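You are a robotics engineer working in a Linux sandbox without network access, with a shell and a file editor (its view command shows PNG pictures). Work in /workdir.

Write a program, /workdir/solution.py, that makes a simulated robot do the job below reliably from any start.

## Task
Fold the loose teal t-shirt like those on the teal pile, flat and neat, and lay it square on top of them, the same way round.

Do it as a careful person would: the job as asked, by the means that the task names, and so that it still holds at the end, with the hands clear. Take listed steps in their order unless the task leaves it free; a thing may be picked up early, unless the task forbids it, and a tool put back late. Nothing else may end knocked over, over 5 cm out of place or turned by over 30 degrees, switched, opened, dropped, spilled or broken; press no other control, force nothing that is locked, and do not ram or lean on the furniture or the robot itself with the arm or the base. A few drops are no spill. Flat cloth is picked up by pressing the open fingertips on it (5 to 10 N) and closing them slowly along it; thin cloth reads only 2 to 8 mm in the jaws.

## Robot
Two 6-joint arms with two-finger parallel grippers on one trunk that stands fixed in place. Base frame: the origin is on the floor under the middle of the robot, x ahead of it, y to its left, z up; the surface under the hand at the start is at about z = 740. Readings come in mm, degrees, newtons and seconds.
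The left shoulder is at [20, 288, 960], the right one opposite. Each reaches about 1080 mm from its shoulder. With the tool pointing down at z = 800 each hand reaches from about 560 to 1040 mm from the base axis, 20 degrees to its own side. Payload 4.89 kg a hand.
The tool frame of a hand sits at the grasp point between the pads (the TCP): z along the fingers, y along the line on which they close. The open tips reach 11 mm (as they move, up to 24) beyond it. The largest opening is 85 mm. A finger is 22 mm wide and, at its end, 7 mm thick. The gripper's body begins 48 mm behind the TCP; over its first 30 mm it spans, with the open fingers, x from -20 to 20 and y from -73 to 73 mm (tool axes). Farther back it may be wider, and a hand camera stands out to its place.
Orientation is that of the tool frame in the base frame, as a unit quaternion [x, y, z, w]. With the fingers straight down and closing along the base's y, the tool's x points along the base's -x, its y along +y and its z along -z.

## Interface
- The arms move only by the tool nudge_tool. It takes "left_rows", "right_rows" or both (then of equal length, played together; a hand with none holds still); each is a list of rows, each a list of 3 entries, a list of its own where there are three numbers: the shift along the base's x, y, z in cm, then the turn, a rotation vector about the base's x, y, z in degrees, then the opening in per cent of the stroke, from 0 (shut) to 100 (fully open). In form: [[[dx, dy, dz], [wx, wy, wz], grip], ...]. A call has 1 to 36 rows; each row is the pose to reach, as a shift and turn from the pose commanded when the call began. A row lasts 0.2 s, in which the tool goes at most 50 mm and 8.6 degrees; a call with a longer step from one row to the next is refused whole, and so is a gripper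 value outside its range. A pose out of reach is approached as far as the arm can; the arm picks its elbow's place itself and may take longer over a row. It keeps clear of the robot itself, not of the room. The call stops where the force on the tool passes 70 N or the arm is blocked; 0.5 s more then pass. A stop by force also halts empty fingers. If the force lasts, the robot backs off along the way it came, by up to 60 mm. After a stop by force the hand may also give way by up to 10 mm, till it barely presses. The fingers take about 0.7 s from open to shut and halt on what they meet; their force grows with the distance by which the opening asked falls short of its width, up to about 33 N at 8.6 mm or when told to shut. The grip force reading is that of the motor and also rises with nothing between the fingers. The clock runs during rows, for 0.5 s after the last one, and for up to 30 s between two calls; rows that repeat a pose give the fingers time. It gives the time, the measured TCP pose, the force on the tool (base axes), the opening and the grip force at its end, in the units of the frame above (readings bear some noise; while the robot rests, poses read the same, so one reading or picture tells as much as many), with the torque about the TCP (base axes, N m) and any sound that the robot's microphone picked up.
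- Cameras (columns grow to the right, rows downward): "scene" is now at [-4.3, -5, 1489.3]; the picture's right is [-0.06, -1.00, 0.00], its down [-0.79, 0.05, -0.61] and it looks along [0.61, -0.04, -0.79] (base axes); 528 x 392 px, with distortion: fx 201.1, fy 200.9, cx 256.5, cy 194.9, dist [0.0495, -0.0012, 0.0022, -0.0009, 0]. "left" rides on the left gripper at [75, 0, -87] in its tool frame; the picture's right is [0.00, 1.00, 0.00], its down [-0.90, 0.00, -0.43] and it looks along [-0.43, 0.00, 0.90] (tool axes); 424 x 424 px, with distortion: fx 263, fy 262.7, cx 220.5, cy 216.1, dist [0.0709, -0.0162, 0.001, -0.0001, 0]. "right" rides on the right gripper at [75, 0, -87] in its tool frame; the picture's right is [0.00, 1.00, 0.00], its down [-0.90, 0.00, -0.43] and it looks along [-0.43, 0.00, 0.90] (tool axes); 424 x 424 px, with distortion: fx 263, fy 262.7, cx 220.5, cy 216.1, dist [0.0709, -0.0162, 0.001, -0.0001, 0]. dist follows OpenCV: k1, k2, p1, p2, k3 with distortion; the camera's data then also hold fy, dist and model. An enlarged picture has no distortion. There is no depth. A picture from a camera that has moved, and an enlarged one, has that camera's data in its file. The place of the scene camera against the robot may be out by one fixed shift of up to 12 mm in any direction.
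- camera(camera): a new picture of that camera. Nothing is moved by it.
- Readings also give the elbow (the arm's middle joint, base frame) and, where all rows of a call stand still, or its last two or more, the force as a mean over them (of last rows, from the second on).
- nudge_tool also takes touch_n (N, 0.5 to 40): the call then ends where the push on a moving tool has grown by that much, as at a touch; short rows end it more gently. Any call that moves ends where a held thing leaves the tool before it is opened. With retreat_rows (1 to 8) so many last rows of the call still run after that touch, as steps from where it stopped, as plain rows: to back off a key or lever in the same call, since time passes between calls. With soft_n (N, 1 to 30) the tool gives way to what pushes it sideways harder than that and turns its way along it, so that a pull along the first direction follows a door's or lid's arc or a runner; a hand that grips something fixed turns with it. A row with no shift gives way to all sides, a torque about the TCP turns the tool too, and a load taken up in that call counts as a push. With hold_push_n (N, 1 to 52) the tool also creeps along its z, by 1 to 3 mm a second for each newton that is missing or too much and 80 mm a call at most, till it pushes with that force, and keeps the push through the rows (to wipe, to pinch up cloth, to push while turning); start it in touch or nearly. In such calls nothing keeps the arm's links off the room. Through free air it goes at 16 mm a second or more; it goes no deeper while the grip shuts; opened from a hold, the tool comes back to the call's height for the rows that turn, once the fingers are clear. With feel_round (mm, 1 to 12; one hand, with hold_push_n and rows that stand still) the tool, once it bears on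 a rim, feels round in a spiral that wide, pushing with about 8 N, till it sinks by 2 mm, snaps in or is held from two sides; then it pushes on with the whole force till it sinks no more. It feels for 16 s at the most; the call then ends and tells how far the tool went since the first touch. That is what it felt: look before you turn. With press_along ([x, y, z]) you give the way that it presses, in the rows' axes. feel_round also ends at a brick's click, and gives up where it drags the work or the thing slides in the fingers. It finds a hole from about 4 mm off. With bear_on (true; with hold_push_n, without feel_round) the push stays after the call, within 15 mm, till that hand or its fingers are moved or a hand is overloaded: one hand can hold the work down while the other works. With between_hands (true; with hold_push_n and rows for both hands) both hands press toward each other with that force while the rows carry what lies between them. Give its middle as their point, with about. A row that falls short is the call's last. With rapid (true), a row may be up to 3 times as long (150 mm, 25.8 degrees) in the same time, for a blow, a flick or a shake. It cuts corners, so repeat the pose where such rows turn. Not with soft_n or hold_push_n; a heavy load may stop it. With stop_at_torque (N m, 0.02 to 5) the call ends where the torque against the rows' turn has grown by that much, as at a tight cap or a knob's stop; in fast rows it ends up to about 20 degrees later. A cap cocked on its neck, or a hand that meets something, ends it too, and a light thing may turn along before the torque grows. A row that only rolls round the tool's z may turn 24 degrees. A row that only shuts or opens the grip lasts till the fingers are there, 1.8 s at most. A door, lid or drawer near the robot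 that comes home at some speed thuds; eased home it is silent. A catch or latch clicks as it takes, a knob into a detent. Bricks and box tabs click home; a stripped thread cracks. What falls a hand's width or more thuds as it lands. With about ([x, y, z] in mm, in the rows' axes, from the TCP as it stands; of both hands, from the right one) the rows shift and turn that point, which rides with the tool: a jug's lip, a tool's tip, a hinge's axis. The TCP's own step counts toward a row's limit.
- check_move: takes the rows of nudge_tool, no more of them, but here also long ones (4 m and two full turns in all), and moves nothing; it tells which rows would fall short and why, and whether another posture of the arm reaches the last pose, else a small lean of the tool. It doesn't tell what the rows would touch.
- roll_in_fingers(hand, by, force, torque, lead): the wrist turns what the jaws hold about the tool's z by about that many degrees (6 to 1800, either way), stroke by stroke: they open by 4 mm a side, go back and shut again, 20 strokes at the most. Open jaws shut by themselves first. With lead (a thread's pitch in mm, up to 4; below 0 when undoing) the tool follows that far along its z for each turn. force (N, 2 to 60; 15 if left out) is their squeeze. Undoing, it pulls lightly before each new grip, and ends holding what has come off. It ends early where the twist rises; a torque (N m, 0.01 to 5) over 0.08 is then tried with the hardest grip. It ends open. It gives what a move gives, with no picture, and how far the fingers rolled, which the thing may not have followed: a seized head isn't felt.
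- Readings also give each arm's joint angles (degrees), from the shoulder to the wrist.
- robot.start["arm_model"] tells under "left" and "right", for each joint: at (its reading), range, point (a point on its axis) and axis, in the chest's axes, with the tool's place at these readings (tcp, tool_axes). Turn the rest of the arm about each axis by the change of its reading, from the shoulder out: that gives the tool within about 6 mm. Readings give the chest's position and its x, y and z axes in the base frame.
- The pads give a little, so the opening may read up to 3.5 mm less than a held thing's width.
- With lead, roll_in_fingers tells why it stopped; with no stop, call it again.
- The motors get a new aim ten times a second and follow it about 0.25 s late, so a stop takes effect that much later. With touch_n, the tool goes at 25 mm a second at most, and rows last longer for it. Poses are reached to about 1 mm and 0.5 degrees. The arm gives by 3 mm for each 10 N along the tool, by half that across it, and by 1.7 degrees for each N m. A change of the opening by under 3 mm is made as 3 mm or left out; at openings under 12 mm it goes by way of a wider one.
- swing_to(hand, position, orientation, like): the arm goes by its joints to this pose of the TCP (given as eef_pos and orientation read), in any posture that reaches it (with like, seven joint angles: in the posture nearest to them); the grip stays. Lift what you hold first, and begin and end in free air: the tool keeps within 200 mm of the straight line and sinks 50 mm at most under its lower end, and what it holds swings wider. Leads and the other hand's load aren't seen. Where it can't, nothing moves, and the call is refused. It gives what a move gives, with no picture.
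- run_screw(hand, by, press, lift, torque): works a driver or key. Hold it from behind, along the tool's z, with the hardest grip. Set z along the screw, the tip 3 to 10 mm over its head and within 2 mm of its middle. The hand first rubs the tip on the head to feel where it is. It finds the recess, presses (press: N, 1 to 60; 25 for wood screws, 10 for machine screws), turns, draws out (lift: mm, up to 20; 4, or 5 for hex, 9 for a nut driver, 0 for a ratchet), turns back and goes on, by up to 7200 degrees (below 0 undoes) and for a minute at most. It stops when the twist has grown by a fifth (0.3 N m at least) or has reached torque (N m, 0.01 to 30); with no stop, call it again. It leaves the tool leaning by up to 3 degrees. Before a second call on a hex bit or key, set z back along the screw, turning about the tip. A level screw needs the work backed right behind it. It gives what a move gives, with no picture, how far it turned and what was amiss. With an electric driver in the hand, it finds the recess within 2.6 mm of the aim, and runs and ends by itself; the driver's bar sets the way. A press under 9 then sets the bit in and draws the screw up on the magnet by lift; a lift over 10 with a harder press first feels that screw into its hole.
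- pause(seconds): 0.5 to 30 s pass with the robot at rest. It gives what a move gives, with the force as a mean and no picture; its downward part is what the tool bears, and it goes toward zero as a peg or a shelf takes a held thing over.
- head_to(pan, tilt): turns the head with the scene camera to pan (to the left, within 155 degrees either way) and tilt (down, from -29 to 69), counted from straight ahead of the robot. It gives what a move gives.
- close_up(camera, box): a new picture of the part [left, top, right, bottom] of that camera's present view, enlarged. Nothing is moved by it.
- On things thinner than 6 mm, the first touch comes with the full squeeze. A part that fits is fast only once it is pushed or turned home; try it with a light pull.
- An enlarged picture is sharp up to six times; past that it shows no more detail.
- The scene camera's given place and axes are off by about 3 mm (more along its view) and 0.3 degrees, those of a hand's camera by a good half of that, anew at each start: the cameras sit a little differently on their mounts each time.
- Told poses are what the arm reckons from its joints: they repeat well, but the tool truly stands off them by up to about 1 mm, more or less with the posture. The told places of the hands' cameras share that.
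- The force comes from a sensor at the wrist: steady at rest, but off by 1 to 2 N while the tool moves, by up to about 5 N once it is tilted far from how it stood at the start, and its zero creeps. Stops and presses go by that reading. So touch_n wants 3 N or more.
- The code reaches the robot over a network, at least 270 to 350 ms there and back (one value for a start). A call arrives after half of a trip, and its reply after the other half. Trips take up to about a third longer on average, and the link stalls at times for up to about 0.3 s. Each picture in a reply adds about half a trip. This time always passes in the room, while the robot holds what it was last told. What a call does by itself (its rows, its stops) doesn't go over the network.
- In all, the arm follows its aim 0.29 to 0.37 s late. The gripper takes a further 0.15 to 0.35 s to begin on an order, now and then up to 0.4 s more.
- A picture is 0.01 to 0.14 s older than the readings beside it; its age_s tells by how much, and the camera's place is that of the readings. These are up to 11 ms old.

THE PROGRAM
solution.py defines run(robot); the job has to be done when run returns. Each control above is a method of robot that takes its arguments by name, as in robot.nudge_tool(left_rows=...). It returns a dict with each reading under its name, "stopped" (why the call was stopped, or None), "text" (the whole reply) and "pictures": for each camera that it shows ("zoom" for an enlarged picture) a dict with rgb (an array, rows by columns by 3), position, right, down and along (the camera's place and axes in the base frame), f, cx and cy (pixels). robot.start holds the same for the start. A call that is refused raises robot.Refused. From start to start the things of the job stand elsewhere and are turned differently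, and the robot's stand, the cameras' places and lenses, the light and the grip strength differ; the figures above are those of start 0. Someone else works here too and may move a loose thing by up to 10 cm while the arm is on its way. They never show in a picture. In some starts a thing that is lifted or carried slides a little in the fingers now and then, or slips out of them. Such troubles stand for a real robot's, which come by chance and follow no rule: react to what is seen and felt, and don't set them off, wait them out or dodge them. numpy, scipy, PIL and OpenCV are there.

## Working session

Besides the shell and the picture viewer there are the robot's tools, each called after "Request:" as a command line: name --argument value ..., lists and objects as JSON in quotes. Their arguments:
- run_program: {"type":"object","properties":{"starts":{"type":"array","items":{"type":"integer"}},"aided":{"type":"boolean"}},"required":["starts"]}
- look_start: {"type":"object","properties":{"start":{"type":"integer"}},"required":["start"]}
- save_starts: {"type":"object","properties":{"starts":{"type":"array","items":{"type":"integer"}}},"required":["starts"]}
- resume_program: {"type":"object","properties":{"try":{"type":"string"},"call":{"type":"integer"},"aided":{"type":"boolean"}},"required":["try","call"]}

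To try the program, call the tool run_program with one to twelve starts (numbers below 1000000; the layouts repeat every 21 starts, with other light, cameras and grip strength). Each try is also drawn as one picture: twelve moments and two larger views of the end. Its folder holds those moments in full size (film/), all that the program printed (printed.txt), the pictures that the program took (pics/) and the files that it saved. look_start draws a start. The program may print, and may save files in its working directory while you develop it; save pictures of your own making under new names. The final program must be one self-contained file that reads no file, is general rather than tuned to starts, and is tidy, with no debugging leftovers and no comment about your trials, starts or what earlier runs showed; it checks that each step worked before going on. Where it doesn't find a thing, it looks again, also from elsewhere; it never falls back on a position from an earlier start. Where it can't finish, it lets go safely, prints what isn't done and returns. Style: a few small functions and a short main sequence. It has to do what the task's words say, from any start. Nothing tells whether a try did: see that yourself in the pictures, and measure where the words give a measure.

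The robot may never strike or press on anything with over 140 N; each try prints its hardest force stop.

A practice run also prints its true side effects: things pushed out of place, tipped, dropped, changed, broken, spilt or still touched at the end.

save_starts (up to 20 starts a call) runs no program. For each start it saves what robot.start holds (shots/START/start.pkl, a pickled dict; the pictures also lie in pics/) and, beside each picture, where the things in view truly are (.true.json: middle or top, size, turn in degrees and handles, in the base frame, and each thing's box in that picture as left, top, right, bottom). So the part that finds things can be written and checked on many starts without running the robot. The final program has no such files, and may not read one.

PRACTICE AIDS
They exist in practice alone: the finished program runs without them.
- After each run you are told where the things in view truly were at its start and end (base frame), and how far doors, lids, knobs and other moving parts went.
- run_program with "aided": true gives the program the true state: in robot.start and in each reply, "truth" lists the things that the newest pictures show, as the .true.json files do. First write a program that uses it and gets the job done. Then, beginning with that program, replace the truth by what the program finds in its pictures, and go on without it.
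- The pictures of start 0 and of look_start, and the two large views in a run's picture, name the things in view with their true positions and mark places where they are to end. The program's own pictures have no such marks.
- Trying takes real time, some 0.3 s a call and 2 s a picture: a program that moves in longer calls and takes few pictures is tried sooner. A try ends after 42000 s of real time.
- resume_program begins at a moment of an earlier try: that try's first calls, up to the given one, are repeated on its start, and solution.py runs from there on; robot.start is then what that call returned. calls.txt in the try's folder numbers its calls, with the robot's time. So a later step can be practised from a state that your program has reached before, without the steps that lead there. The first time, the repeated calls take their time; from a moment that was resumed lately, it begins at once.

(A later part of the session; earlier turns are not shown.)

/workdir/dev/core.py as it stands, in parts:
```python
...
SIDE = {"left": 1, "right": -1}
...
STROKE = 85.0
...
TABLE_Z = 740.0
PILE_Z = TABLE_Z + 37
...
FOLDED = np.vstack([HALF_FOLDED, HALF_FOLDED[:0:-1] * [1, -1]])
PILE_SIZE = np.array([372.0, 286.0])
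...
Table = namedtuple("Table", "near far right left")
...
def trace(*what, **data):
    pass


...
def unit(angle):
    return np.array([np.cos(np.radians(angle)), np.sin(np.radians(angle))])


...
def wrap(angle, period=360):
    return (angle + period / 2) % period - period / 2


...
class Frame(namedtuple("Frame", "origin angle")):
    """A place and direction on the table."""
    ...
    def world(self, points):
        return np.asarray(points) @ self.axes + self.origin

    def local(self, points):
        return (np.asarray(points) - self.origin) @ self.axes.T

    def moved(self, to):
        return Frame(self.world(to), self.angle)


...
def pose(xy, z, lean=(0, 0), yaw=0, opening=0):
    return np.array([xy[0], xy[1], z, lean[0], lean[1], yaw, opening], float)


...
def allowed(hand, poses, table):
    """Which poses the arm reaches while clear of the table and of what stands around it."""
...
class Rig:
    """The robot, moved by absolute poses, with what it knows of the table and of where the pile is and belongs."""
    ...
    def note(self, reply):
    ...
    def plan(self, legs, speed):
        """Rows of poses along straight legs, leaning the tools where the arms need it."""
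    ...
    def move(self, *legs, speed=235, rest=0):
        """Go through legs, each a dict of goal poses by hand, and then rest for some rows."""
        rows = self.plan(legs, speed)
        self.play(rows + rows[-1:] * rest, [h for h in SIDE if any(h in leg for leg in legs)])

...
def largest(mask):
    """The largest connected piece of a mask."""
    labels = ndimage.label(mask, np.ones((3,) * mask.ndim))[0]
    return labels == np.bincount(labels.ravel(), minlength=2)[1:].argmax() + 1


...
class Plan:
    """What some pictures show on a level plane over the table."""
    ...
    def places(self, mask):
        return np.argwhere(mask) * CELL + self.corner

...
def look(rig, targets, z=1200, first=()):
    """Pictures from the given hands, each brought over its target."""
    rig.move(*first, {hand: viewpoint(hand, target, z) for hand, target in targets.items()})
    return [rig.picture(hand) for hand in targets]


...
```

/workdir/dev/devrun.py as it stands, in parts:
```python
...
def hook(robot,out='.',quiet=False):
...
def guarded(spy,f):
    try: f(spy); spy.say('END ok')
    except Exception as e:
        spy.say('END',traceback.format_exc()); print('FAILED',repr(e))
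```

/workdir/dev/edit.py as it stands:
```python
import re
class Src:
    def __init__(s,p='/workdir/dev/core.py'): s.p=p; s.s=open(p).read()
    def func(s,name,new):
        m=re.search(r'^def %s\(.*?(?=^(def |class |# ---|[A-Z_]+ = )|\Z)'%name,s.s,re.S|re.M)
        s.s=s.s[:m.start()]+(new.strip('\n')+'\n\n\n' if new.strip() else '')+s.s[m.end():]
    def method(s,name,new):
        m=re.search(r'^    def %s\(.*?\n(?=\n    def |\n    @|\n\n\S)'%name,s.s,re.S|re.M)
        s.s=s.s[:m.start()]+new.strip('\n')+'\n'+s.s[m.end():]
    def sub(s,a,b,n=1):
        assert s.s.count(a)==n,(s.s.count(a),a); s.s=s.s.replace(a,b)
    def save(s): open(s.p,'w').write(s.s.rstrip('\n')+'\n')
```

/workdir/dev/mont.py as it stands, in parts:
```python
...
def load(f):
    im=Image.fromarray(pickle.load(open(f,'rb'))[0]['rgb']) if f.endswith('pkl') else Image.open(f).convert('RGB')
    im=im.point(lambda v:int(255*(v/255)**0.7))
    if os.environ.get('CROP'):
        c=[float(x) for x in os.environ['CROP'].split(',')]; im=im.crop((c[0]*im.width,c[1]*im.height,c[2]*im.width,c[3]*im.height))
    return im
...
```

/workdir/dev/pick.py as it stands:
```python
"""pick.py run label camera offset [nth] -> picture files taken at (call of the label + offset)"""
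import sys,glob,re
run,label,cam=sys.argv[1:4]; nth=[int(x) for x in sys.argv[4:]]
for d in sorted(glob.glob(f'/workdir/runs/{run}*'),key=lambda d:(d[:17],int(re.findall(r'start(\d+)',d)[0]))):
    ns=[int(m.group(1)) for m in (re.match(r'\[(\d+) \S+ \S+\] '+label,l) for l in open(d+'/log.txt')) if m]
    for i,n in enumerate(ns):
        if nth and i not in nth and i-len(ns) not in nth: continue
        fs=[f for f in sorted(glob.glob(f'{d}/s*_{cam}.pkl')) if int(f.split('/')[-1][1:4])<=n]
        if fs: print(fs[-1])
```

View /tmp/a.png

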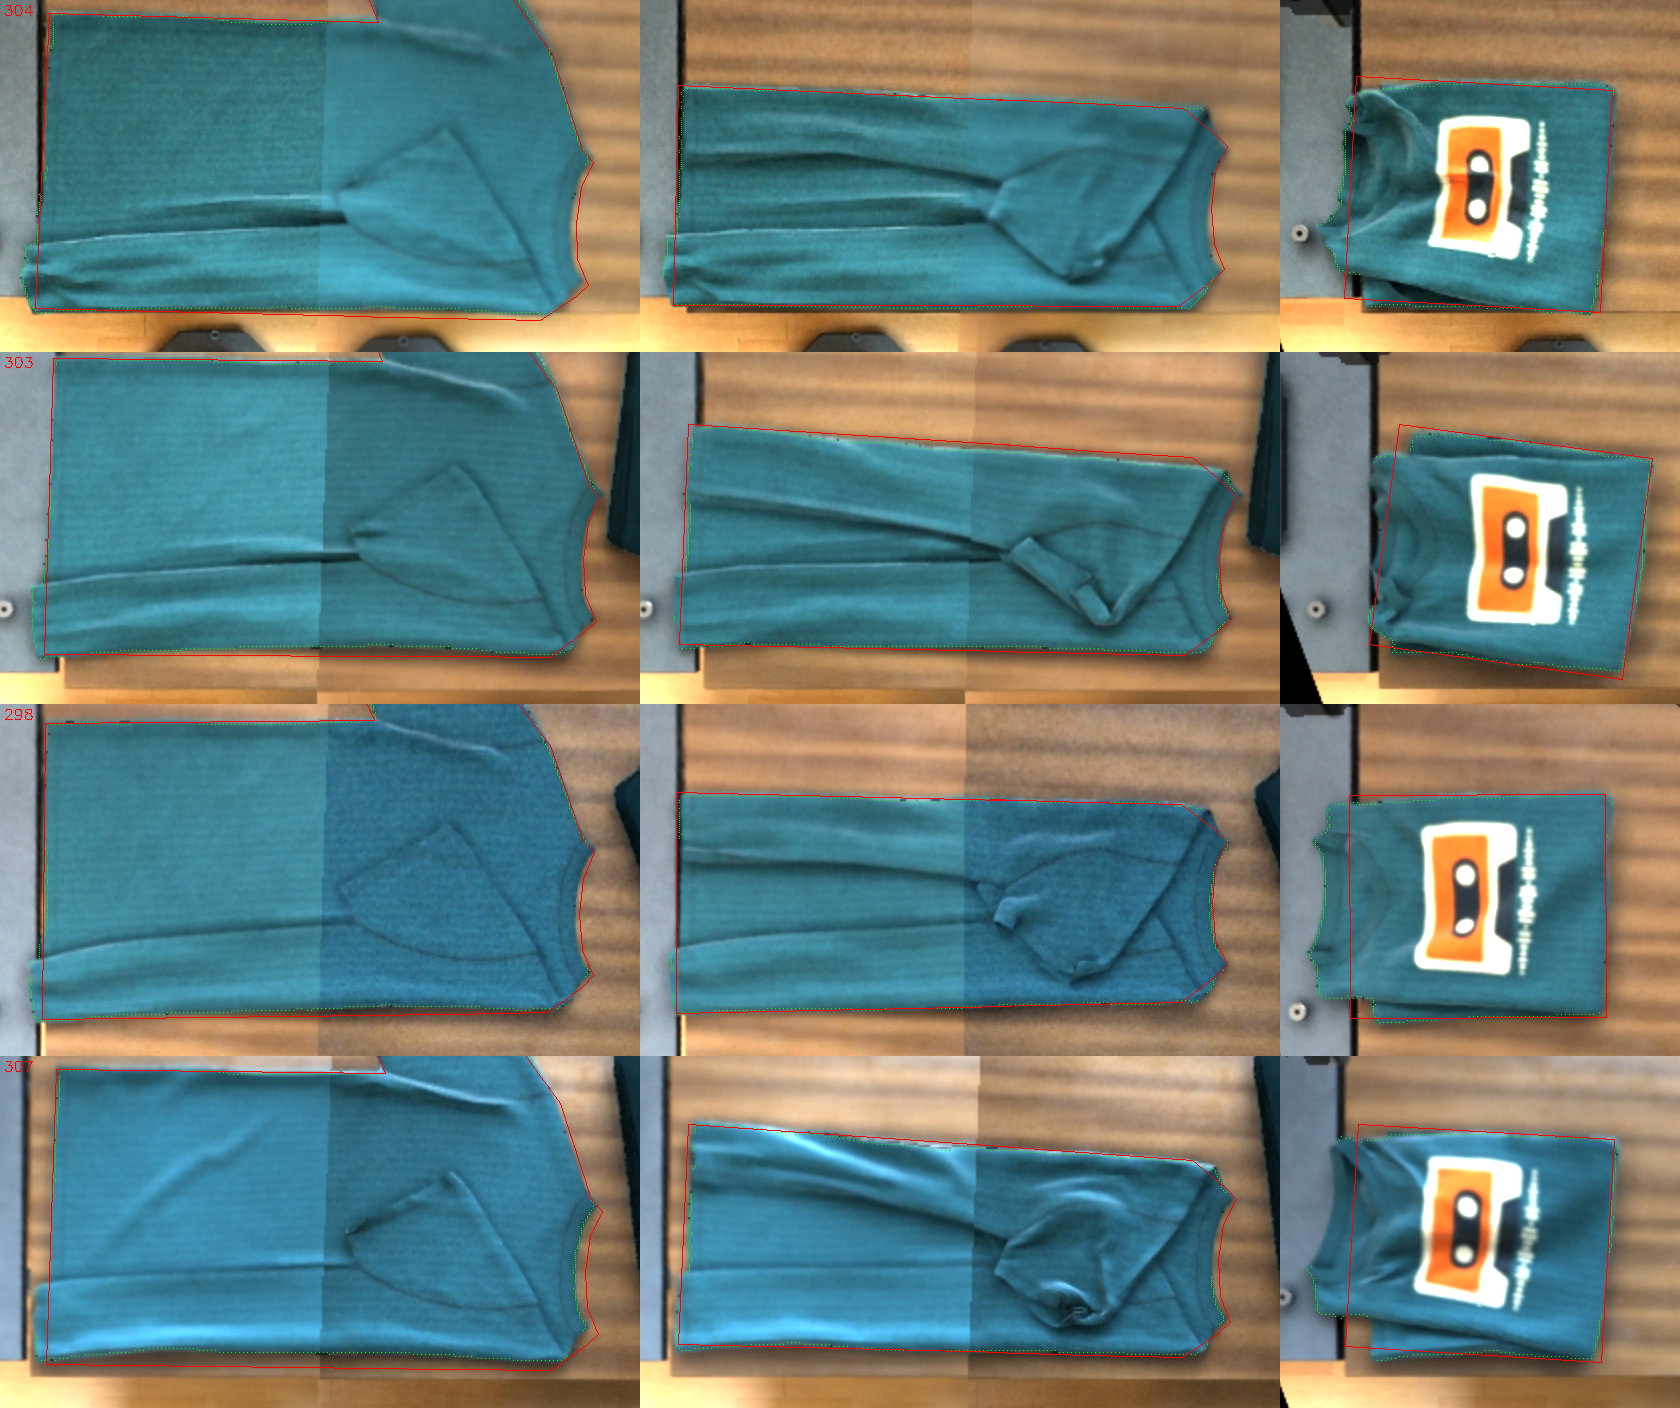

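```bash
cd /workdir
grep -m1 table runs/015_start303/log.txt; sed -n 76,84p runs/015_start303/log.txt | cut -c1-200; grep -E '\] pile' runs/015_start303/log.txt | sed -n 1,5p; sed -n 66,71p runs/015_start303/calls.txt; cp solution.py dev/solution_015.py
python - <<'E'
import pickle
f=open('/workdir/runs/015_start303/replies.pkl','rb'); pickle.load(f)
for i in range(1,71):
    n,a,r=pickle.load(f)
    if i>=69: print(i,n,list(r), list(r.get('pictures',{})))
E
```

```text
[0 0s 0] table (12.649551, Table(near=505, far=1225, right=-850, left=360))
[64 194s 3] print [-10.3   7.5] 6.21
[64 194s 3] swing 24.32 {'left': 36.58030116327276, 'right': -0.10435319064167682}
[65 202s 3]   . l[876, -191, 1153, 31, -48, -94] w7.2 F[1.3, -1.5, -4.3] r[867, -354, 1159, 12, 0, 85] w7.5 F[1.2, 0.5, -0.7]
[66 202s 3] over None
[67 207s 3]   . l[557, -171, 819, -3, -37, -94] w7.2 F[2.0, -1.4, -0.6] r[545, -331, 822, 0, 0, 85] w7.5 F[1.9, 0.4, 1.3]
[67 207s 3] down
[68 209s 3]   . l[557, -171, 818, -3, -37, -94] w28.3 F[0.4, -0.4, -1.4] r[544, -331, 821, 0, 0, 85] w27.6 F[0.1, 0.5, 0.6]
[69 216s 3]   . l[440, 399, 1149, 0, 0, 0] w85.2 F[0.1, 0.4, 0.7] r[618, -267, 1200, 1, 0, 0] w85.2 F[0.1, 0.1, -0.8]
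[70 216s 3] stacked [(array([-0.7, -2.5]), 5.301652470334943)] [-180.3 -158.8] [171.2 155.8]
[3 2s 0] pile Frame([ 809. -476.],-4.8) Frame([ 809. -476.],-4.8) 0.87
[50 148s 2] pile Frame([ 810. -475.],-4.7) Frame([ 810. -475.],-4.7) 0.88
[55 164s 2] pile Frame([ 820. -285.],-2.5) Frame([ 820. -286.],-2.3) 0.87
[60 179s 3] pile Frame([ 687. -266.],-4.9) Frame([ 688. -267.],-4.6) 0.88
[78 235s 3] pile Frame([ 825. -278.],0.4) Frame([ 821. -284.],-4.8) 0.74
66 202.4 s camera
67 207.3 s nudge_tool
68 209.2 s nudge_tool
69 216.1 s nudge_tool
70 216.4 s camera
71 217.9 s nudge_tool
69 nudge_tool ['stopped', 'text', 'clock', 'left_eef_pos', 'left_orientation', 'left_force', 'left_torque', 'left_gripper_width', 'left_finger_force', 'left_joint angles', 'left_elbow', 'right_eef_pos', 'right_orientation', 'right_force', 'right_torque', 'right_gripper_width', 'right_finger_force', 'right_joint angles', 'right_elbow', "left joints allow a turn about the tool's z of", "right joints allow a turn about the tool's z of", 'chest position', 'chest axes', 'head pan, tilt', 'pictures'] []
70 camera ['stopped', 'text', 'taken', 'pictures'] ['right']
```

```bash
cd /workdir/dev; cat > e9.py <<'E'
from edit import Src
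s=Src()
s.func("push_path",'''
def push_path(table, pile, axis, shift, over=5):
    """The right hand's poses for pushing the pile along one of its axes, the open fingers just over the table; or None."""
    way = pile.angle + 90 * axis + 180 * (shift < 0)
    face, travel = pile.origin - unit(way) * PILE_SIZE[axis] / 2, abs(shift)
    for gap, tilt, yaw in product((34, 18), range(8, -41, -4), sorted((wrap(way), wrap(way + 180)), key=abs)):
        size = 11 * abs(unit(tilt)).sum()
        stops = (-gap, 120), (-gap, 50), (-gap, over), (travel, over), (travel - 30, over), (travel - 30, 120)
        path = np.array([pose(face + unit(way) * (along - size), TABLE_Z + size + height, tilt * unit(way), yaw, STROKE)
                         for along, height in stops])
        if allowed("right", path, table).all():
            return [{"right": p} for p in path]
    return None
''')
s.save()
E
python e9.py; cat > rs.py <<'E'
"""resume experiments"""
import core,devrun,numpy as np,re,os
from core import *
STATE={303:(Table(505,1225,-850,360),Frame(np.array([688.,-267.]),-4.6))}
def make(spy):
    rig=Rig.__new__(Rig); rig.robot=spy; rig.readings=dict(spy.start); rig.holding=set()
    rig.poses={h:pose((0,0),0,opening=STROKE) for h in SIDE}; rig.note(spy.start)
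    rig.table,rig.pile=STATE[int(re.findall(r'start(\d+)',os.getcwd())[-1])]; rig.home=rig.pile; rig.carried=True
    return rig
def see(rig,first=()):
    sights=look(rig,{"right":rig.pile.origin-[20,0]},first=first); plan=Plan(sights,rig.table,PILE_Z+12)
    cloth=rig.pile.local(plan.places(largest(plan.cloth)))
    core.trace("stacked",cloth.min(0),cloth.max(0),plan=plan,outline=rig.pile.world(FOLDED),truth=True)
def tuck(rig,side,alongs,over,travel):
    for along in alongs:
        path=push_path(rig.table,rig.pile.moved([along,0]),1,-side*travel,over)
        rig.move(path[0],path[1],path[2]); rig.move(path[3],path[4],speed=80); rig.move(path[1])
    return [path[0]]
def go(spy):
    rig=make(spy); see(rig)
    see(rig,tuck(rig,1,[75],25,3)); see(rig,tuck(rig,-1,[85],25,3))
    see(rig,tuck(rig,1,[30],25,3)); see(rig,tuck(rig,-1,[40],25,3))
E
cat > ../solution.py <<'E'
import sys
sys.path.insert(0, "/workdir/dev")
import core, devrun, rs


def run(robot):
    devrun.guarded(devrun.hook(robot), rs.go)
E
python - <<'E'
from core import *
import rs
np.set_printoptions(precision=0,suppress=True)
t,p=rs.STATE[303]
for side in (1,-1):
    print(np.array([q['right'] for q in push_path(t,p.moved([80,0]),1,-side*3,25)]))
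E
```

```text
[[ 783.  -85.  872.   -1.   -8.   85.   85.]
 [ 783.  -85.  802.   -1.   -8.   85.   85.]
 [ 783.  -85.  777.   -1.   -8.   85.   85.]
 [ 780. -121.  777.   -1.   -8.   85.   85.]
 [ 782.  -92.  777.   -1.   -8.   85.   85.]
 [ 782.  -92.  872.   -1.   -8.   85.   85.]]
[[ 753. -462.  872.    1.    8.   85.   85.]
 [ 753. -462.  802.    1.    8.   85.   85.]
 [ 753. -462.  777.    1.    8.   85.   85.]
 [ 756. -425.  777.    1.    8.   85.   85.]
 [ 753. -455.  777.    1.    8.   85.   85.]
 [ 753. -455.  872.    1.    8.   85.   85.]]
```

Request:
resume_program --try "015_start303" --call 69 --aided true

```text
start 303: the program ran to its end; ended at 265 s after 22 calls; force stops 0; side effects: gig pile was pushed out of place; picture: runs/016_start303/film.png
truly, at the start (base frame, mm): loose teal t-shirt middle [703.0, -138.0, 781.0], its own corners (two of the hem, then the upper outer ends) [[596.0, -44.0, 742.0], [711.0, -122.0, 741.0], [593.0, -174.0, 743.0], [671.0, -38.0, 741.0]], the middle of its top edge [828.0, -203.0, 749.0], 13% lying open; folded teal t-shirt middle [811.0, -473.0, 769.0], turned -95.0 degrees; folded teal t-shirt middle [827.0, -475.0, 749.0], turned -97.0 degrees
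truly, at the end (base frame, mm): loose teal t-shirt middle [672.0, -267.0, 791.0], its own corners (two of the hem, then the upper outer ends) [[835.0, -276.0, 790.0], [815.0, -355.0, 788.0], [739.0, -337.0, 790.0], [683.0, -231.0, 788.0]], the middle of its top edge [841.0, -278.0, 791.0], 28% lying open; folded teal t-shirt middle [688.0, -267.0, 769.0], turned -95.0 degrees
```

```bash
cd /workdir/dev; python meas.py 016 0 1 2 3 4 | cut -c1-250; grep -v '    T' ../runs/016_start303/log.txt | cut -c1-170 | head -30
```

```text
start303 along -182.0 174.0 across -163.0 154.0 size [355. 318.] [(-142, 129), (-151, 145), (-160, 151), (-162, 144)] [([-4.0, -6.0], 5.7)]
    corners [[-173, -126, 803], [129, -163, 779], [124, 143, 776], [-165, 124, 806]] own [[147, 5, 790], [134, -76, 788], [57, -65, 790], [-8, 35, 788], [153, 2, 791]] top 823.0
start303 along -182.0 174.0 across -163.0 153.0 size [357. 316.] [(-143, 128), (-152, 147), (-159, 148), (-163, 140)] [([-3.0, -5.0], 5.3)]
    corners [[-173, -125, 803], [129, -163, 778], [124, 144, 775], [-166, 125, 805]] own [[147, 5, 790], [134, -76, 788], [57, -65, 790], [-8, 36, 788], [153, 3, 791]] top 822.0
start303 along -182.0 175.0 across -162.0 152.0 size [356. 314.] [(-144, 129), (-151, 146), (-159, 147), (-162, 142)] [([-3.0, -6.0], 5.5)]
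    corners [[-173, -127, 803], [129, -160, 776], [124, 143, 775], [-165, 124, 805]] own [[147, 4, 790], [134, -77, 788], [57, -65, 790], [-8, 35, 788], [153, 2, 791]] top 822.0
start303 along -182.0 175.0 across -162.0 153.0 size [356. 315.] [(-144, 129), (-153, 146), (-159, 147), (-162, 142)] [([-3.0, -6.0], 5.5)]
    corners [[-173, -127, 803], [129, -160, 776], [125, 142, 775], [-165, 124, 805]] own [[147, 4, 790], [134, -77, 788], [57, -65, 790], [-8, 35, 788], [153, 2, 791]] top 822.0
start303 along -182.0 174.0 across -162.0 153.0 size [357. 315.] [(-144, 129), (-151, 148), (-159, 147), (-162, 142)] [([-3.0, -6.0], 5.5)]
    corners [[-173, -127, 803], [128, -160, 774], [125, 142, 775], [-165, 124, 805]] own [[147, 4, 790], [134, -77, 788], [57, -65, 790], [-8, 35, 788], [153, 2, 791]] top 822.0
[1 217s 1]   . l[440, 399, 1149, 0, 0, 0] w85.2 F[0.3, 0.3, 0.5] r[617, -267, 1200, 1, 0, 0] w85.2 F[-0.1, 1.0, -1.0]
[2 217s 2] stacked [-180.9 -159.3] [168.9 155.6]
[3 222s 4]   . l[440, 399, 1149, 0, 0, 0] w85.2 F[0.3, 0.1, 0.5] r[779, -85, 778, -1, -8, 86] w85.2 F[0.1, 0.6, -0.1]
[4 224s 17]   . l[440, 399, 1149, 0, 0, 0] w85.2 F[0.1, -0.1, 0.5] r[777, -92, 777, -1, -8, 85] w85.2 F[-0.3, 0.3, -0.8]
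[5 225s 21]   . l[440, 399, 1149, 0, 0, 0] w85.2 F[0.2, -0.2, 0.3] r[778, -84, 802, -1, -8, 86] w85.2 F[0.2, 0.1, -0.5]
[6 229s 23]   . l[440, 399, 1150, 0, 0, 0] w85.2 F[0.1, -0.1, 0.7] r[618, -267, 1200, 1, 0, 0] w85.2 F[0.2, 0.4, -0.3]
[7 229s 24] stacked [-181.1 -164.5] [171.2 151.1]
[8 234s 26]   . l[440, 399, 1150, 0, 0, 0] w85.2 F[0.4, 0.0, 0.2] r[758, -463, 778, 1, 8, 85] w85.2 F[0.2, -0.9, 0.8]
[9 236s 39]   . l[440, 399, 1150, 0, 0, 0] w85.2 F[0.6, 0.3, 0.1] r[758, -456, 777, 1, 8, 85] w85.2 F[0.7, -1.0, -0.4]
[10 237s 44]   . l[440, 400, 1150, 0, 0, 0] w85.2 F[0.3, -0.2, 0.2] r[758, -462, 802, 1, 8, 85] w85.2 F[0.0, -0.2, -0.4]
[11 241s 46]   . l[440, 400, 1150, 0, 0, 0] w85.2 F[0.3, -0.4, 0.3] r[618, -267, 1200, 1, 0, 0] w85.2 F[0.1, -0.3, -0.8]
[12 241s 47] stacked [-181.6 -161.6] [169.1 151.9]
[13 246s 49]   . l[440, 400, 1150, 0, 0, 0] w85.2 F[0.3, 0.1, -0.1] r[733, -81, 777, -1, -8, 85] w85.2 F[-1.0, 0.7, -0.5]
[14 248s 62]   . l[440, 400, 1150, 0, 0, 0] w85.2 F[0.3, 0.0, 0.2] r[732, -88, 777, -1, -8, 85] w85.2 F[-0.6, -0.1, 0.6]
[15 249s 65]   . l[440, 400, 1150, 0, 0, 0] w85.2 F[0.5, 0.1, 0.5] r[734, -80, 803, -1, -8, 85] w85.2 F[-0.2, 0.9, -0.1]
[16 253s 67]   . l[440, 400, 1150, 0, 0, 0] w85.2 F[-0.2, 0.1, 0.2] r[618, -267, 1199, 1, 0, 0] w85.2 F[0.4, -0.6, -0.3]
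[17 253s 67] stacked [-181.6 -161.8] [169.1 150.4]
[18 258s 70]   . l[440, 400, 1150, 0, 0, 0] w85.2 F[0.2, 0.3, 0.3] r[713, -459, 778, 1, 8, 86] w85.2 F[-0.1, -0.4, 0.2]
[19 260s 82]   . l[440, 400, 1150, 0, 0, 0] w85.2 F[0.5, -0.1, 0.5] r[713, -452, 778, 1, 8, 85] w85.2 F[0.6, -0.1, -0.6]
[20 261s 85]   . l[440, 400, 1150, 0, 0, 0] w85.2 F[0.1, 0.2, 0.2] r[713, -459, 802, 0, 8, 86] w85.2 F[0.0, 0.2, 0.0]
[21 265s 87]   . l[440, 400, 1150, 0, 0, 0] w85.2 F[0.5, 0.2, 0.8] r[618, -268, 1200, 1, 0, 0] w85.2 F[-0.5, 0.0, 0.0]
[22 265s 88] stacked [-180.9 -160.7] [171.2 150.4]
[22 265s 88] END ok
```

View /tmp/a.png

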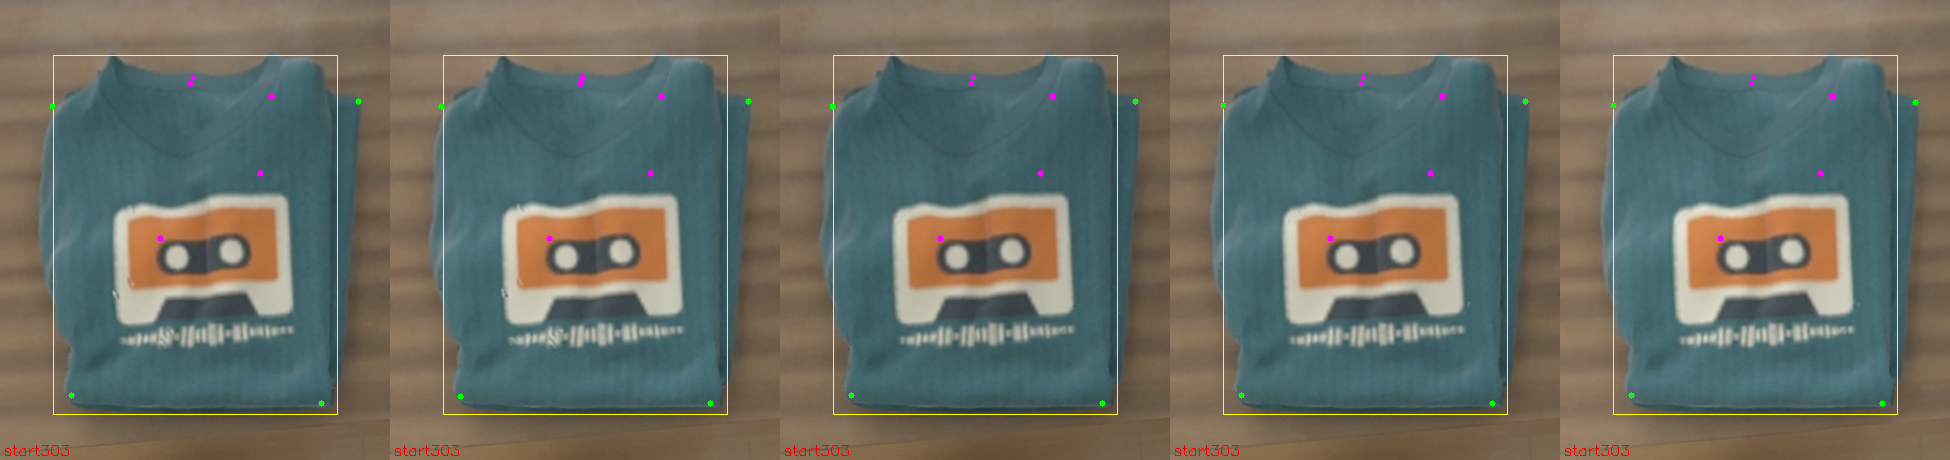

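```bash
cd /workdir/dev; python - <<'E'
s=open('rs.py').read()
s=s[:s.index('def tuck')]+'''def tuck(rig,side,alongs,over,travel,tilt=None):
    for along in alongs:
        path=push_path(rig.table,rig.pile.moved([along,0]),1,-side*travel,over)
        rig.move(path[0],path[1],path[2]); rig.move(path[3],speed=80,rest=1)
        core.trace("in",shoot=["scene"],rig=rig,truth=True)
        rig.move(path[2],path[1],speed=120)
    return [path[0]]
def go(spy):
    rig=make(spy)
    see(rig,tuck(rig,1,[75],25,3)+tuck(rig,-1,[85],25,3))
    see(rig,tuck(rig,1,[60],41,20)); see(rig,tuck(rig,-1,[75],41,20))
    see(rig,tuck(rig,1,[60],41,35)); see(rig,tuck(rig,-1,[75],41,35))
'''
s=s.replace("see(rig,tuck(rig,1,[75],25,3)+tuck(rig,-1,[85],25,3))","rig.move(*tuck(rig,1,[75],25,3)); see(rig,tuck(rig,-1,[85],25,3))")
open('rs.py','w').write(s)
E
```

```text
(no output)
```

Request:
resume_program --try "015_start303" --call 69 --aided true

```text
start 303: the program ran to its end; ended at 291 s after 35 calls; force stops 0; side effects: gig pile was pushed out of place; picture: runs/017_start303/film.png
truly, at the start (base frame, mm): loose teal t-shirt middle [703.0, -138.0, 781.0], its own corners (two of the hem, then the upper outer ends) [[596.0, -44.0, 742.0], [711.0, -122.0, 741.0], [593.0, -174.0, 743.0], [671.0, -38.0, 741.0]], the middle of its top edge [828.0, -203.0, 749.0], 13% lying open; folded teal t-shirt middle [811.0, -473.0, 769.0], turned -95.0 degrees; folded teal t-shirt middle [827.0, -475.0, 749.0], turned -97.0 degrees
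truly, at the end (base frame, mm): loose teal t-shirt middle [669.0, -262.0, 792.0], its own corners (two of the hem, then the upper outer ends) [[834.0, -271.0, 792.0], [813.0, -339.0, 789.0], [736.0, -329.0, 792.0], [679.0, -228.0, 788.0]], the middle of its top edge [840.0, -272.0, 795.0], 27% lying open; folded teal t-shirt middle [685.0, -264.0, 769.0], turned -94.0 degrees
```

```bash
cd /workdir/dev; python meas.py 017 0 1 2 3 4 | cut -c1-250; grep -B1 '\] in' ../runs/017_start303/log.txt | cut -c1-170 | grep '  \. '
```

```text
start303 along -182.0 171.0 across -162.0 154.0 size [353. 316.] [(-144, 129), (-152, 146), (-158, 151), (-161, 142)] [([-3.0, -6.0], 4.8)]
    corners [[-174, -124, 803], [128, -161, 775], [125, 142, 774], [-165, 125, 805]] own [[147, 4, 790], [133, -77, 788], [57, -65, 790], [-8, 35, 788], [153, 2, 791]] top 823.0
start303 along -182.0 173.0 across -163.0 154.0 size [356. 318.] [(-144, 129), (-152, 146), (-158, 151), (-161, 140)] [([-3.0, -6.0], 5.0)]
    corners [[-174, -124, 803], [128, -160, 775], [119, 148, 771], [-165, 125, 805]] own [[147, 3, 790], [133, -77, 788], [57, -65, 790], [-8, 35, 788], [153, 2, 792]] top 822.0
start303 along -182.0 173.0 across -151.0 154.0 size [355. 305.] [(-142, 129), (-150, 146), (-148, 151), (-149, 140)] [([-3.0, -6.0], 4.6)]
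    corners [[-173, -125, 804], [129, -149, 783], [119, 148, 771], [-165, 126, 805]] own [[148, 4, 791], [132, -71, 788], [56, -64, 791], [-8, 35, 788], [154, 3, 792]] top 822.0
start303 along -182.0 173.0 across -152.0 158.0 size [355. 310.] [(-144, 129), (-150, 149), (-148, 155), (-151, 139)] [([-3.0, -6.0], 4.8)]
    corners [[-173, -125, 804], [129, -149, 783], [106, 154, 765], [-164, 126, 805]] own [[148, 3, 791], [132, -71, 788], [56, -64, 791], [-8, 35, 788], [154, 2, 793]] top 821.0
start303 along -182.0 173.0 across -148.0 158.0 size [354. 307.] [(-144, 129), (-147, 146), (-138, 155), (-139, 139)] [([-4.0, -5.0], 5.0)]
    corners [[-170, -127, 804], [129, -133, 781], [106, 154, 765], [-164, 126, 805]] own [[149, 3, 792], [133, -66, 789], [55, -61, 792], [-8, 35, 788], [155, 3, 795]] top 824.0
[2 222s 16]   . l[440, 399, 1149, 0, 0, 0] w85.2 F[0.0, -0.1, 0.0] r[775, -120, 778, -1, -8, 85] w85.2 F[0.7, 3.4, 0.1]
[7 231s 55]   . l[440, 400, 1150, 0, 0, 0] w85.2 F[-0.1, 0.2, 0.2] r[760, -426, 777, 1, 8, 85] w85.2 F[0.4, -2.5, 0.4]
[13 244s 101]   . l[440, 400, 1150, 0, 0, 0] w85.2 F[0.4, 0.4, 0.1] r[759, -137, 794, -1, -8, 86] w85.2 F[-0.1, 1.7, 2.2]
[19 257s 147]   . l[440, 400, 1150, 0, 0, 0] w85.2 F[0.1, 0.1, 0.2] r[752, -408, 795, 1, 8, 85] w85.2 F[0.8, -2.4, 1.4]
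[25 271s 191]   . l[440, 400, 1150, 0, 0, 0] w85.2 F[0.4, 0.2, 0.3] r[758, -152, 795, -1, -8, 85] w85.5 F[0.7, 3.0, 3.1]
[31 284s 243]   . l[440, 400, 1150, 0, 0, 0] w85.2 F[0.0, 0.2, 0.0] r[754, -393, 794, 1, 8, 85] w85.2 F[0.1, -1.9, 0.8]
```

View /tmp/a.png

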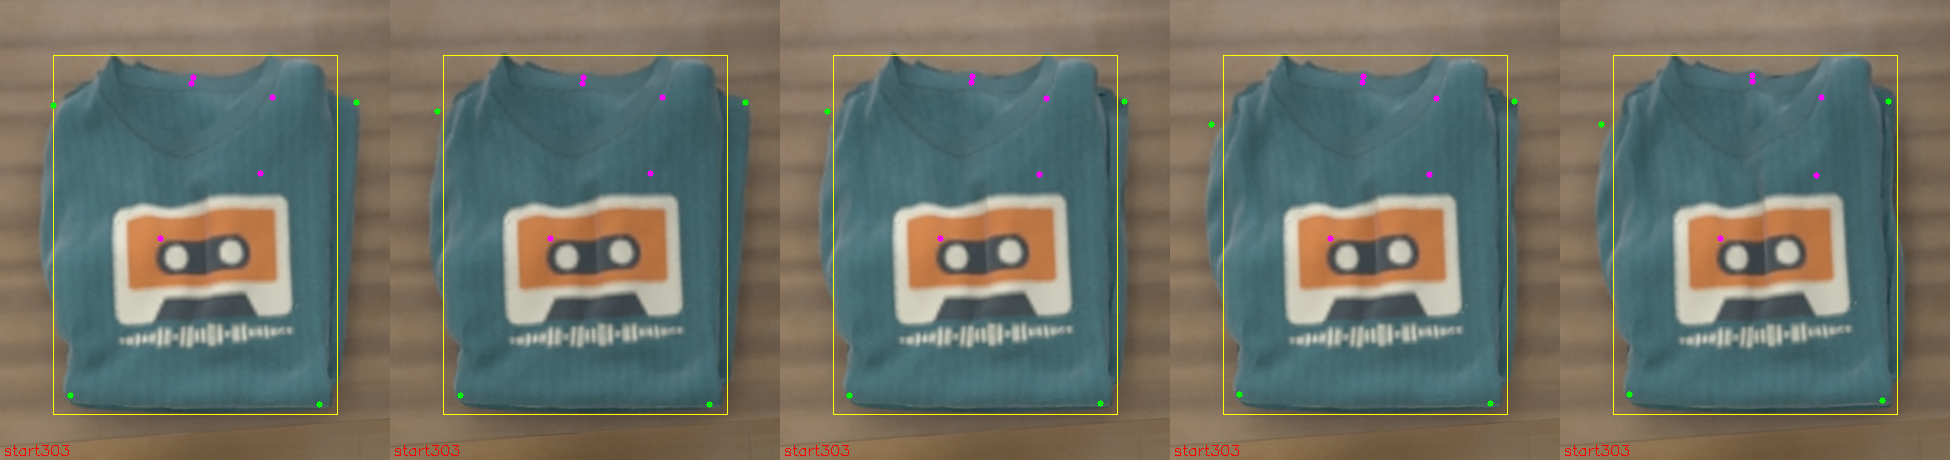

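```bash
cd /workdir/dev; python - <<'E'
s=open('rs.py').read()
s=s[:s.index('def tuck')]+'''def tuck(rig,side,along,stops,tilt=0,opening=STROKE):
    pile=rig.pile; way=pile.angle-90*side; size=11*abs(unit(tilt)).sum(); yaw=min((wrap(way),wrap(way+180)),key=abs)
    face=pile.world([along,side*PILE_SIZE[1]/2])
    P=[{"right":pose(face+unit(way)*(a-size),TABLE_Z+size+h,tilt*unit(way),yaw,opening)} for a,h in [(-34,120),(-34,stops[0][1])]+stops+[(stops[-1][0],120)]]
    rig.move(*P[:2]); rig.move(*P[2:-1],speed=60,rest=1)
    core.trace("in",shoot=["scene"],rig=rig,truth=True)
    return [P[-1]]
def go(spy):
    rig=make(spy)
    see(rig,tuck(rig,1,60,[(-3,8),(-2,36),(25,44)]))
    see(rig,tuck(rig,-1,75,[(-3,8),(-2,36),(25,44)]))
    see(rig,tuck(rig,1,60,[(-3,8),(-2,36),(25,44)],tilt=25))
    see(rig,tuck(rig,1,20,[(-3,8),(-2,36),(40,44)],tilt=25))
    see(rig,tuck(rig,1,90,[(-3,8),(-2,36),(40,44)],tilt=0))
'''
open('rs.py','w').write(s)
E
```

```text
(no output)
```

Request:
resume_program --try "015_start303" --call 69 --aided true

```text
start 303: the program ran to its end; ended at 278 s after 25 calls; force stops 0; side effects: gig pile was pushed out of place; picture: runs/018_start303/film.png
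truly, at the start (base frame, mm): loose teal t-shirt middle [703.0, -138.0, 781.0], its own corners (two of the hem, then the upper outer ends) [[596.0, -44.0, 742.0], [711.0, -122.0, 741.0], [593.0, -174.0, 743.0], [671.0, -38.0, 741.0]], the middle of its top edge [828.0, -203.0, 749.0], 13% lying open; folded teal t-shirt middle [811.0, -473.0, 769.0], turned -95.0 degrees; folded teal t-shirt middle [827.0, -475.0, 749.0], turned -97.0 degrees
truly, at the end (base frame, mm): loose teal t-shirt middle [667.0, -282.0, 792.0], its own corners (two of the hem, then the upper outer ends) [[830.0, -299.0, 790.0], [805.0, -378.0, 788.0], [730.0, -355.0, 790.0], [681.0, -247.0, 788.0]], the middle of its top edge [835.0, -301.0, 791.0], 29% lying open; folded teal t-shirt middle [683.0, -283.0, 769.0], turned -98.0 degrees
```

```bash
cd /workdir/dev; python meas.py 018 0 1 2 3 4 | cut -c1-250; grep -B1 '\] in' ../runs/018_start303/log.txt | cut -c1-170 | grep '  \. '
```

```text
start303 along -181.0 173.0 across -161.0 157.0 size [354. 318.] [(-143, 129), (-152, 151), (-158, 150), (-160, 142)] [([-2.0, -4.0], 5.8)]
    corners [[-172, -126, 803], [131, -161, 779], [122, 144, 772], [-166, 125, 804]] own [[147, 7, 790], [135, -74, 788], [57, -64, 790], [-8, 36, 788], [154, 5, 791]] top 821.0
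start303 along -182.0 173.0 across -162.0 157.0 size [355. 319.] [(-143, 130), (-153, 152), (-159, 150), (-161, 140)] [([-3.0, -5.0], 5.5)]
    corners [[-172, -125, 803], [128, -160, 774], [124, 143, 773], [-165, 125, 804]] own [[148, 5, 790], [134, -77, 788], [57, -64, 790], [-7, 37, 788], [154, 2, 791]] top 821.0
start303 along -182.0 173.0 across -162.0 155.0 size [355. 317.] [(-143, 130), (-153, 152), (-161, 147), (-161, 138)] [([-3.0, -4.0], 5.5)]
    corners [[-172, -125, 803], [128, -160, 774], [124, 143, 774], [-166, 126, 803]] own [[148, 5, 790], [134, -77, 788], [57, -65, 790], [-7, 37, 788], [154, 2, 791]] top 821.0
start303 along -182.0 175.0 across -162.0 159.0 size [357. 321.] [(-142, 134), (-152, 155), (-160, 148), (-160, 138)] [([-3.0, -5.0], 5.7)]
    corners [[-173, -125, 803], [129, -161, 774], [158, 100, 789], [-164, 127, 805]] own [[148, 5, 790], [134, -77, 788], [57, -65, 790], [-7, 36, 788], [153, 3, 791]] top 821.0
start303 along -182.0 174.0 across -162.0 158.0 size [356. 320.] [(-144, 131), (-154, 153), (-161, 154), (-161, 137)] [([-3.0, -6.0], 5.4)]
    corners [[-172, -126, 803], [129, -162, 774], [125, 134, 781], [-164, 126, 805]] own [[148, 5, 790], [134, -77, 788], [57, -65, 790], [-7, 35, 788], [153, 3, 791]] top 821.0
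[2 223s 28]   . l[440, 399, 1149, 0, 0, 0] w85.2 F[0.2, 0.1, 0.2] r[758, -143, 794, 0, 0, 85] w85.2 F[-0.3, 1.1, -0.3]
[7 235s 85]   . l[440, 399, 1149, 0, 0, 0] w85.2 F[0.3, -0.2, 0.5] r[752, -401, 795, 0, 0, 86] w85.2 F[-0.2, -1.1, -0.6]
[12 248s 143]   . l[440, 399, 1149, 0, 0, 0] w85.2 F[0.2, -0.2, 0.3] r[758, -139, 799, -2, -25, 86] w85.2 F[-0.4, 1.8, -0.8]
[17 260s 211]   . l[440, 399, 1149, 0, 0, 0] w85.2 F[0.4, 0.0, 0.1] r[717, -151, 799, -2, -25, 86] w85.2 F[0.1, 2.2, -0.9]
[22 273s 301]   . l[440, 399, 1149, 0, 0, 0] w85.2 F[0.3, 0.2, -0.1] r[787, -160, 794, 0, 0, 85] w85.2 F[0.0, 0.0, 0.1]
```

View /tmp/a.png

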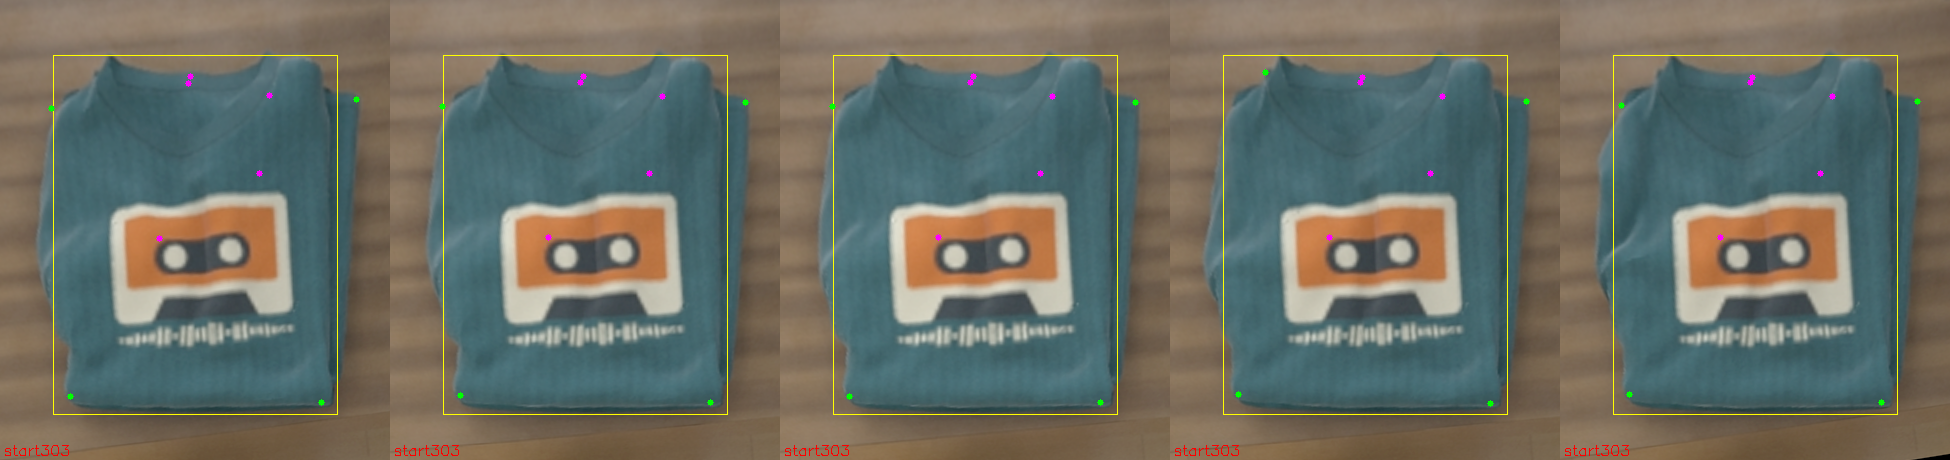

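```bash
cd /workdir/dev; python - <<'E'
s=open('rs.py').read()
s=s[:s.index('def go')]+'''def go(spy):
    rig=make(spy)
    see(rig,tuck(rig,1,50,[(-30,41),(25,41)]))
    see(rig,tuck(rig,-1,75,[(-30,41),(25,41)]))
    see(rig,tuck(rig,1,10,[(-30,41),(25,41)]))
    see(rig,tuck(rig,1,50,[(-30,41),(40,41)]))
    see(rig,tuck(rig,1,10,[(-30,41),(40,41)]))
'''
open('rs.py','w').write(s)
E
```

```text
(no output)
```

Request:
resume_program --try "015_start303" --call 69 --aided true

```text
start 303: the program ran to its end; ended at 274 s after 25 calls; force stops 0; side effects: gig pile was pushed out of place; picture: runs/019_start303/film.png
truly, at the start (base frame, mm): loose teal t-shirt middle [703.0, -138.0, 781.0], its own corners (two of the hem, then the upper outer ends) [[596.0, -44.0, 742.0], [711.0, -122.0, 741.0], [593.0, -174.0, 743.0], [671.0, -38.0, 741.0]], the middle of its top edge [828.0, -203.0, 749.0], 13% lying open; folded teal t-shirt middle [811.0, -473.0, 769.0], turned -95.0 degrees; folded teal t-shirt middle [827.0, -475.0, 749.0], turned -97.0 degrees
truly, at the end (base frame, mm): loose teal t-shirt middle [647.0, -299.0, 792.0], its own corners (two of the hem, then the upper outer ends) [[811.0, -307.0, 791.0], [790.0, -386.0, 788.0], [714.0, -368.0, 790.0], [658.0, -263.0, 788.0]], the middle of its top edge [816.0, -310.0, 793.0], 29% lying open; folded teal t-shirt middle [663.0, -299.0, 769.0], turned -95.0 degrees
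```

```bash
cd /workdir/dev; python meas.py 019 0 1 2 3 4 | cut -c1-250; grep -B1 '\] in' ../runs/019_start303/log.txt | cut -c1-170 | grep '  \. '; grep -m1 table ../runs/015_start298/log.txt; grep '\] pile' ../runs/015_start298/log.txt; tail -4 ../runs/015_start298/calls.txt
```

```text
start303 along -182.0 174.0 across -166.0 158.0 size [356. 325.] [(-142, 142), (-151, 148), (-160, 157), (-164, 146)] [([-3.0, -7.0], 4.8)]
    corners [[-174, -124, 803], [128, -165, 778], [105, 169, 758], [-163, 126, 805]] own [[148, 3, 790], [133, -78, 788], [57, -66, 790], [-7, 36, 788], [155, 0, 791]] top 822.0
start303 along -180.0 173.0 across -160.0 157.0 size [352. 318.] [(-143, 140), (-150, 150), (-153, 157), (-160, 147)] [([-3.0, -6.0], 5.7)]
    corners [[-165, 125, 805], [-172, -126, 803], [126, -161, 779], [103, 170, 758]] own [[147, 5, 790], [134, -76, 788], [57, -65, 790], [-8, 36, 788], [154, 3, 791]] top 822.0
start303 along -181.0 173.0 across -160.0 160.0 size [354. 320.] [(-144, 141), (-151, 151), (-154, 158), (-159, 147)] [([-3.0, -6.0], 4.9)]
    corners [[-172, -125, 803], [127, -161, 779], [103, 171, 758], [-164, 125, 805]] own [[148, 4, 790], [134, -76, 788], [57, -64, 790], [-7, 36, 788], [154, 3, 791]] top 821.0
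start303 along -180.0 171.0 across -161.0 157.0 size [351. 319.] [(-144, 141), (-151, 148), (-154, 155), (-161, 146)] [([-3.0, -6.0], 5.2)]
    corners [[-172, -125, 803], [127, -161, 779], [102, 167, 762], [-164, 125, 805]] own [[148, 4, 791], [134, -76, 788], [57, -64, 790], [-7, 36, 788], [154, 2, 792]] top 821.0
start303 along -181.0 175.0 across -161.0 163.0 size [355. 324.] [(-147, 152), (-151, 153), (-155, 157), (-159, 160)] [([-4.0, -7.0], 5.8)]
    corners [[-172, -126, 803], [126, -160, 778], [99, 172, 769], [-165, 124, 805]] own [[148, 5, 791], [134, -76, 788], [57, -64, 790], [-8, 35, 788], [153, 2, 793]] top 821.0
[2 222s 29]   . l[440, 399, 1149, 0, 0, 0] w85.2 F[-0.1, 0.3, 0.1] r[748, -143, 793, 0, 0, 85] w85.2 F[1.1, 2.4, 2.5]
[7 234s 113]   . l[440, 399, 1149, 0, 0, 0] w85.2 F[0.5, 0.1, 0.2] r[753, -402, 793, 0, 0, 85] w85.2 F[0.7, -3.9, 2.9]
[12 245s 193]   . l[440, 399, 1149, 0, 0, 0] w85.2 F[0.3, 0.0, 0.4] r[708, -139, 792, 0, 0, 86] w85.2 F[0.9, 2.8, 2.5]
[17 257s 269]   . l[440, 399, 1149, 0, 0, 0] w85.2 F[0.4, 0.3, 0.2] r[747, -156, 793, -1, 0, 85] w85.2 F[0.1, 3.6, 3.6]
[22 268s 352]   . l[440, 400, 1150, 0, 0, 0] w85.2 F[0.4, 0.5, 0.1] r[707, -154, 792, 0, 0, 85] w85.2 F[-0.2, 3.5, 2.0]
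[0 0s 0] table (94.14479, Table(near=235, far=955, right=-730, left=480))
[3 2s 0] pile Frame([ 514. -434.],21.7) Frame([ 516. -432.],21.7) 0.71
[50 150s 3] pile Frame([ 514. -434.],21.8) Frame([ 514. -434.],21.7) 0.83
58 180.1 s nudge_tool
59 188.5 s nudge_tool
60 190.0 s nudge_tool
61 190.4 s camera
```

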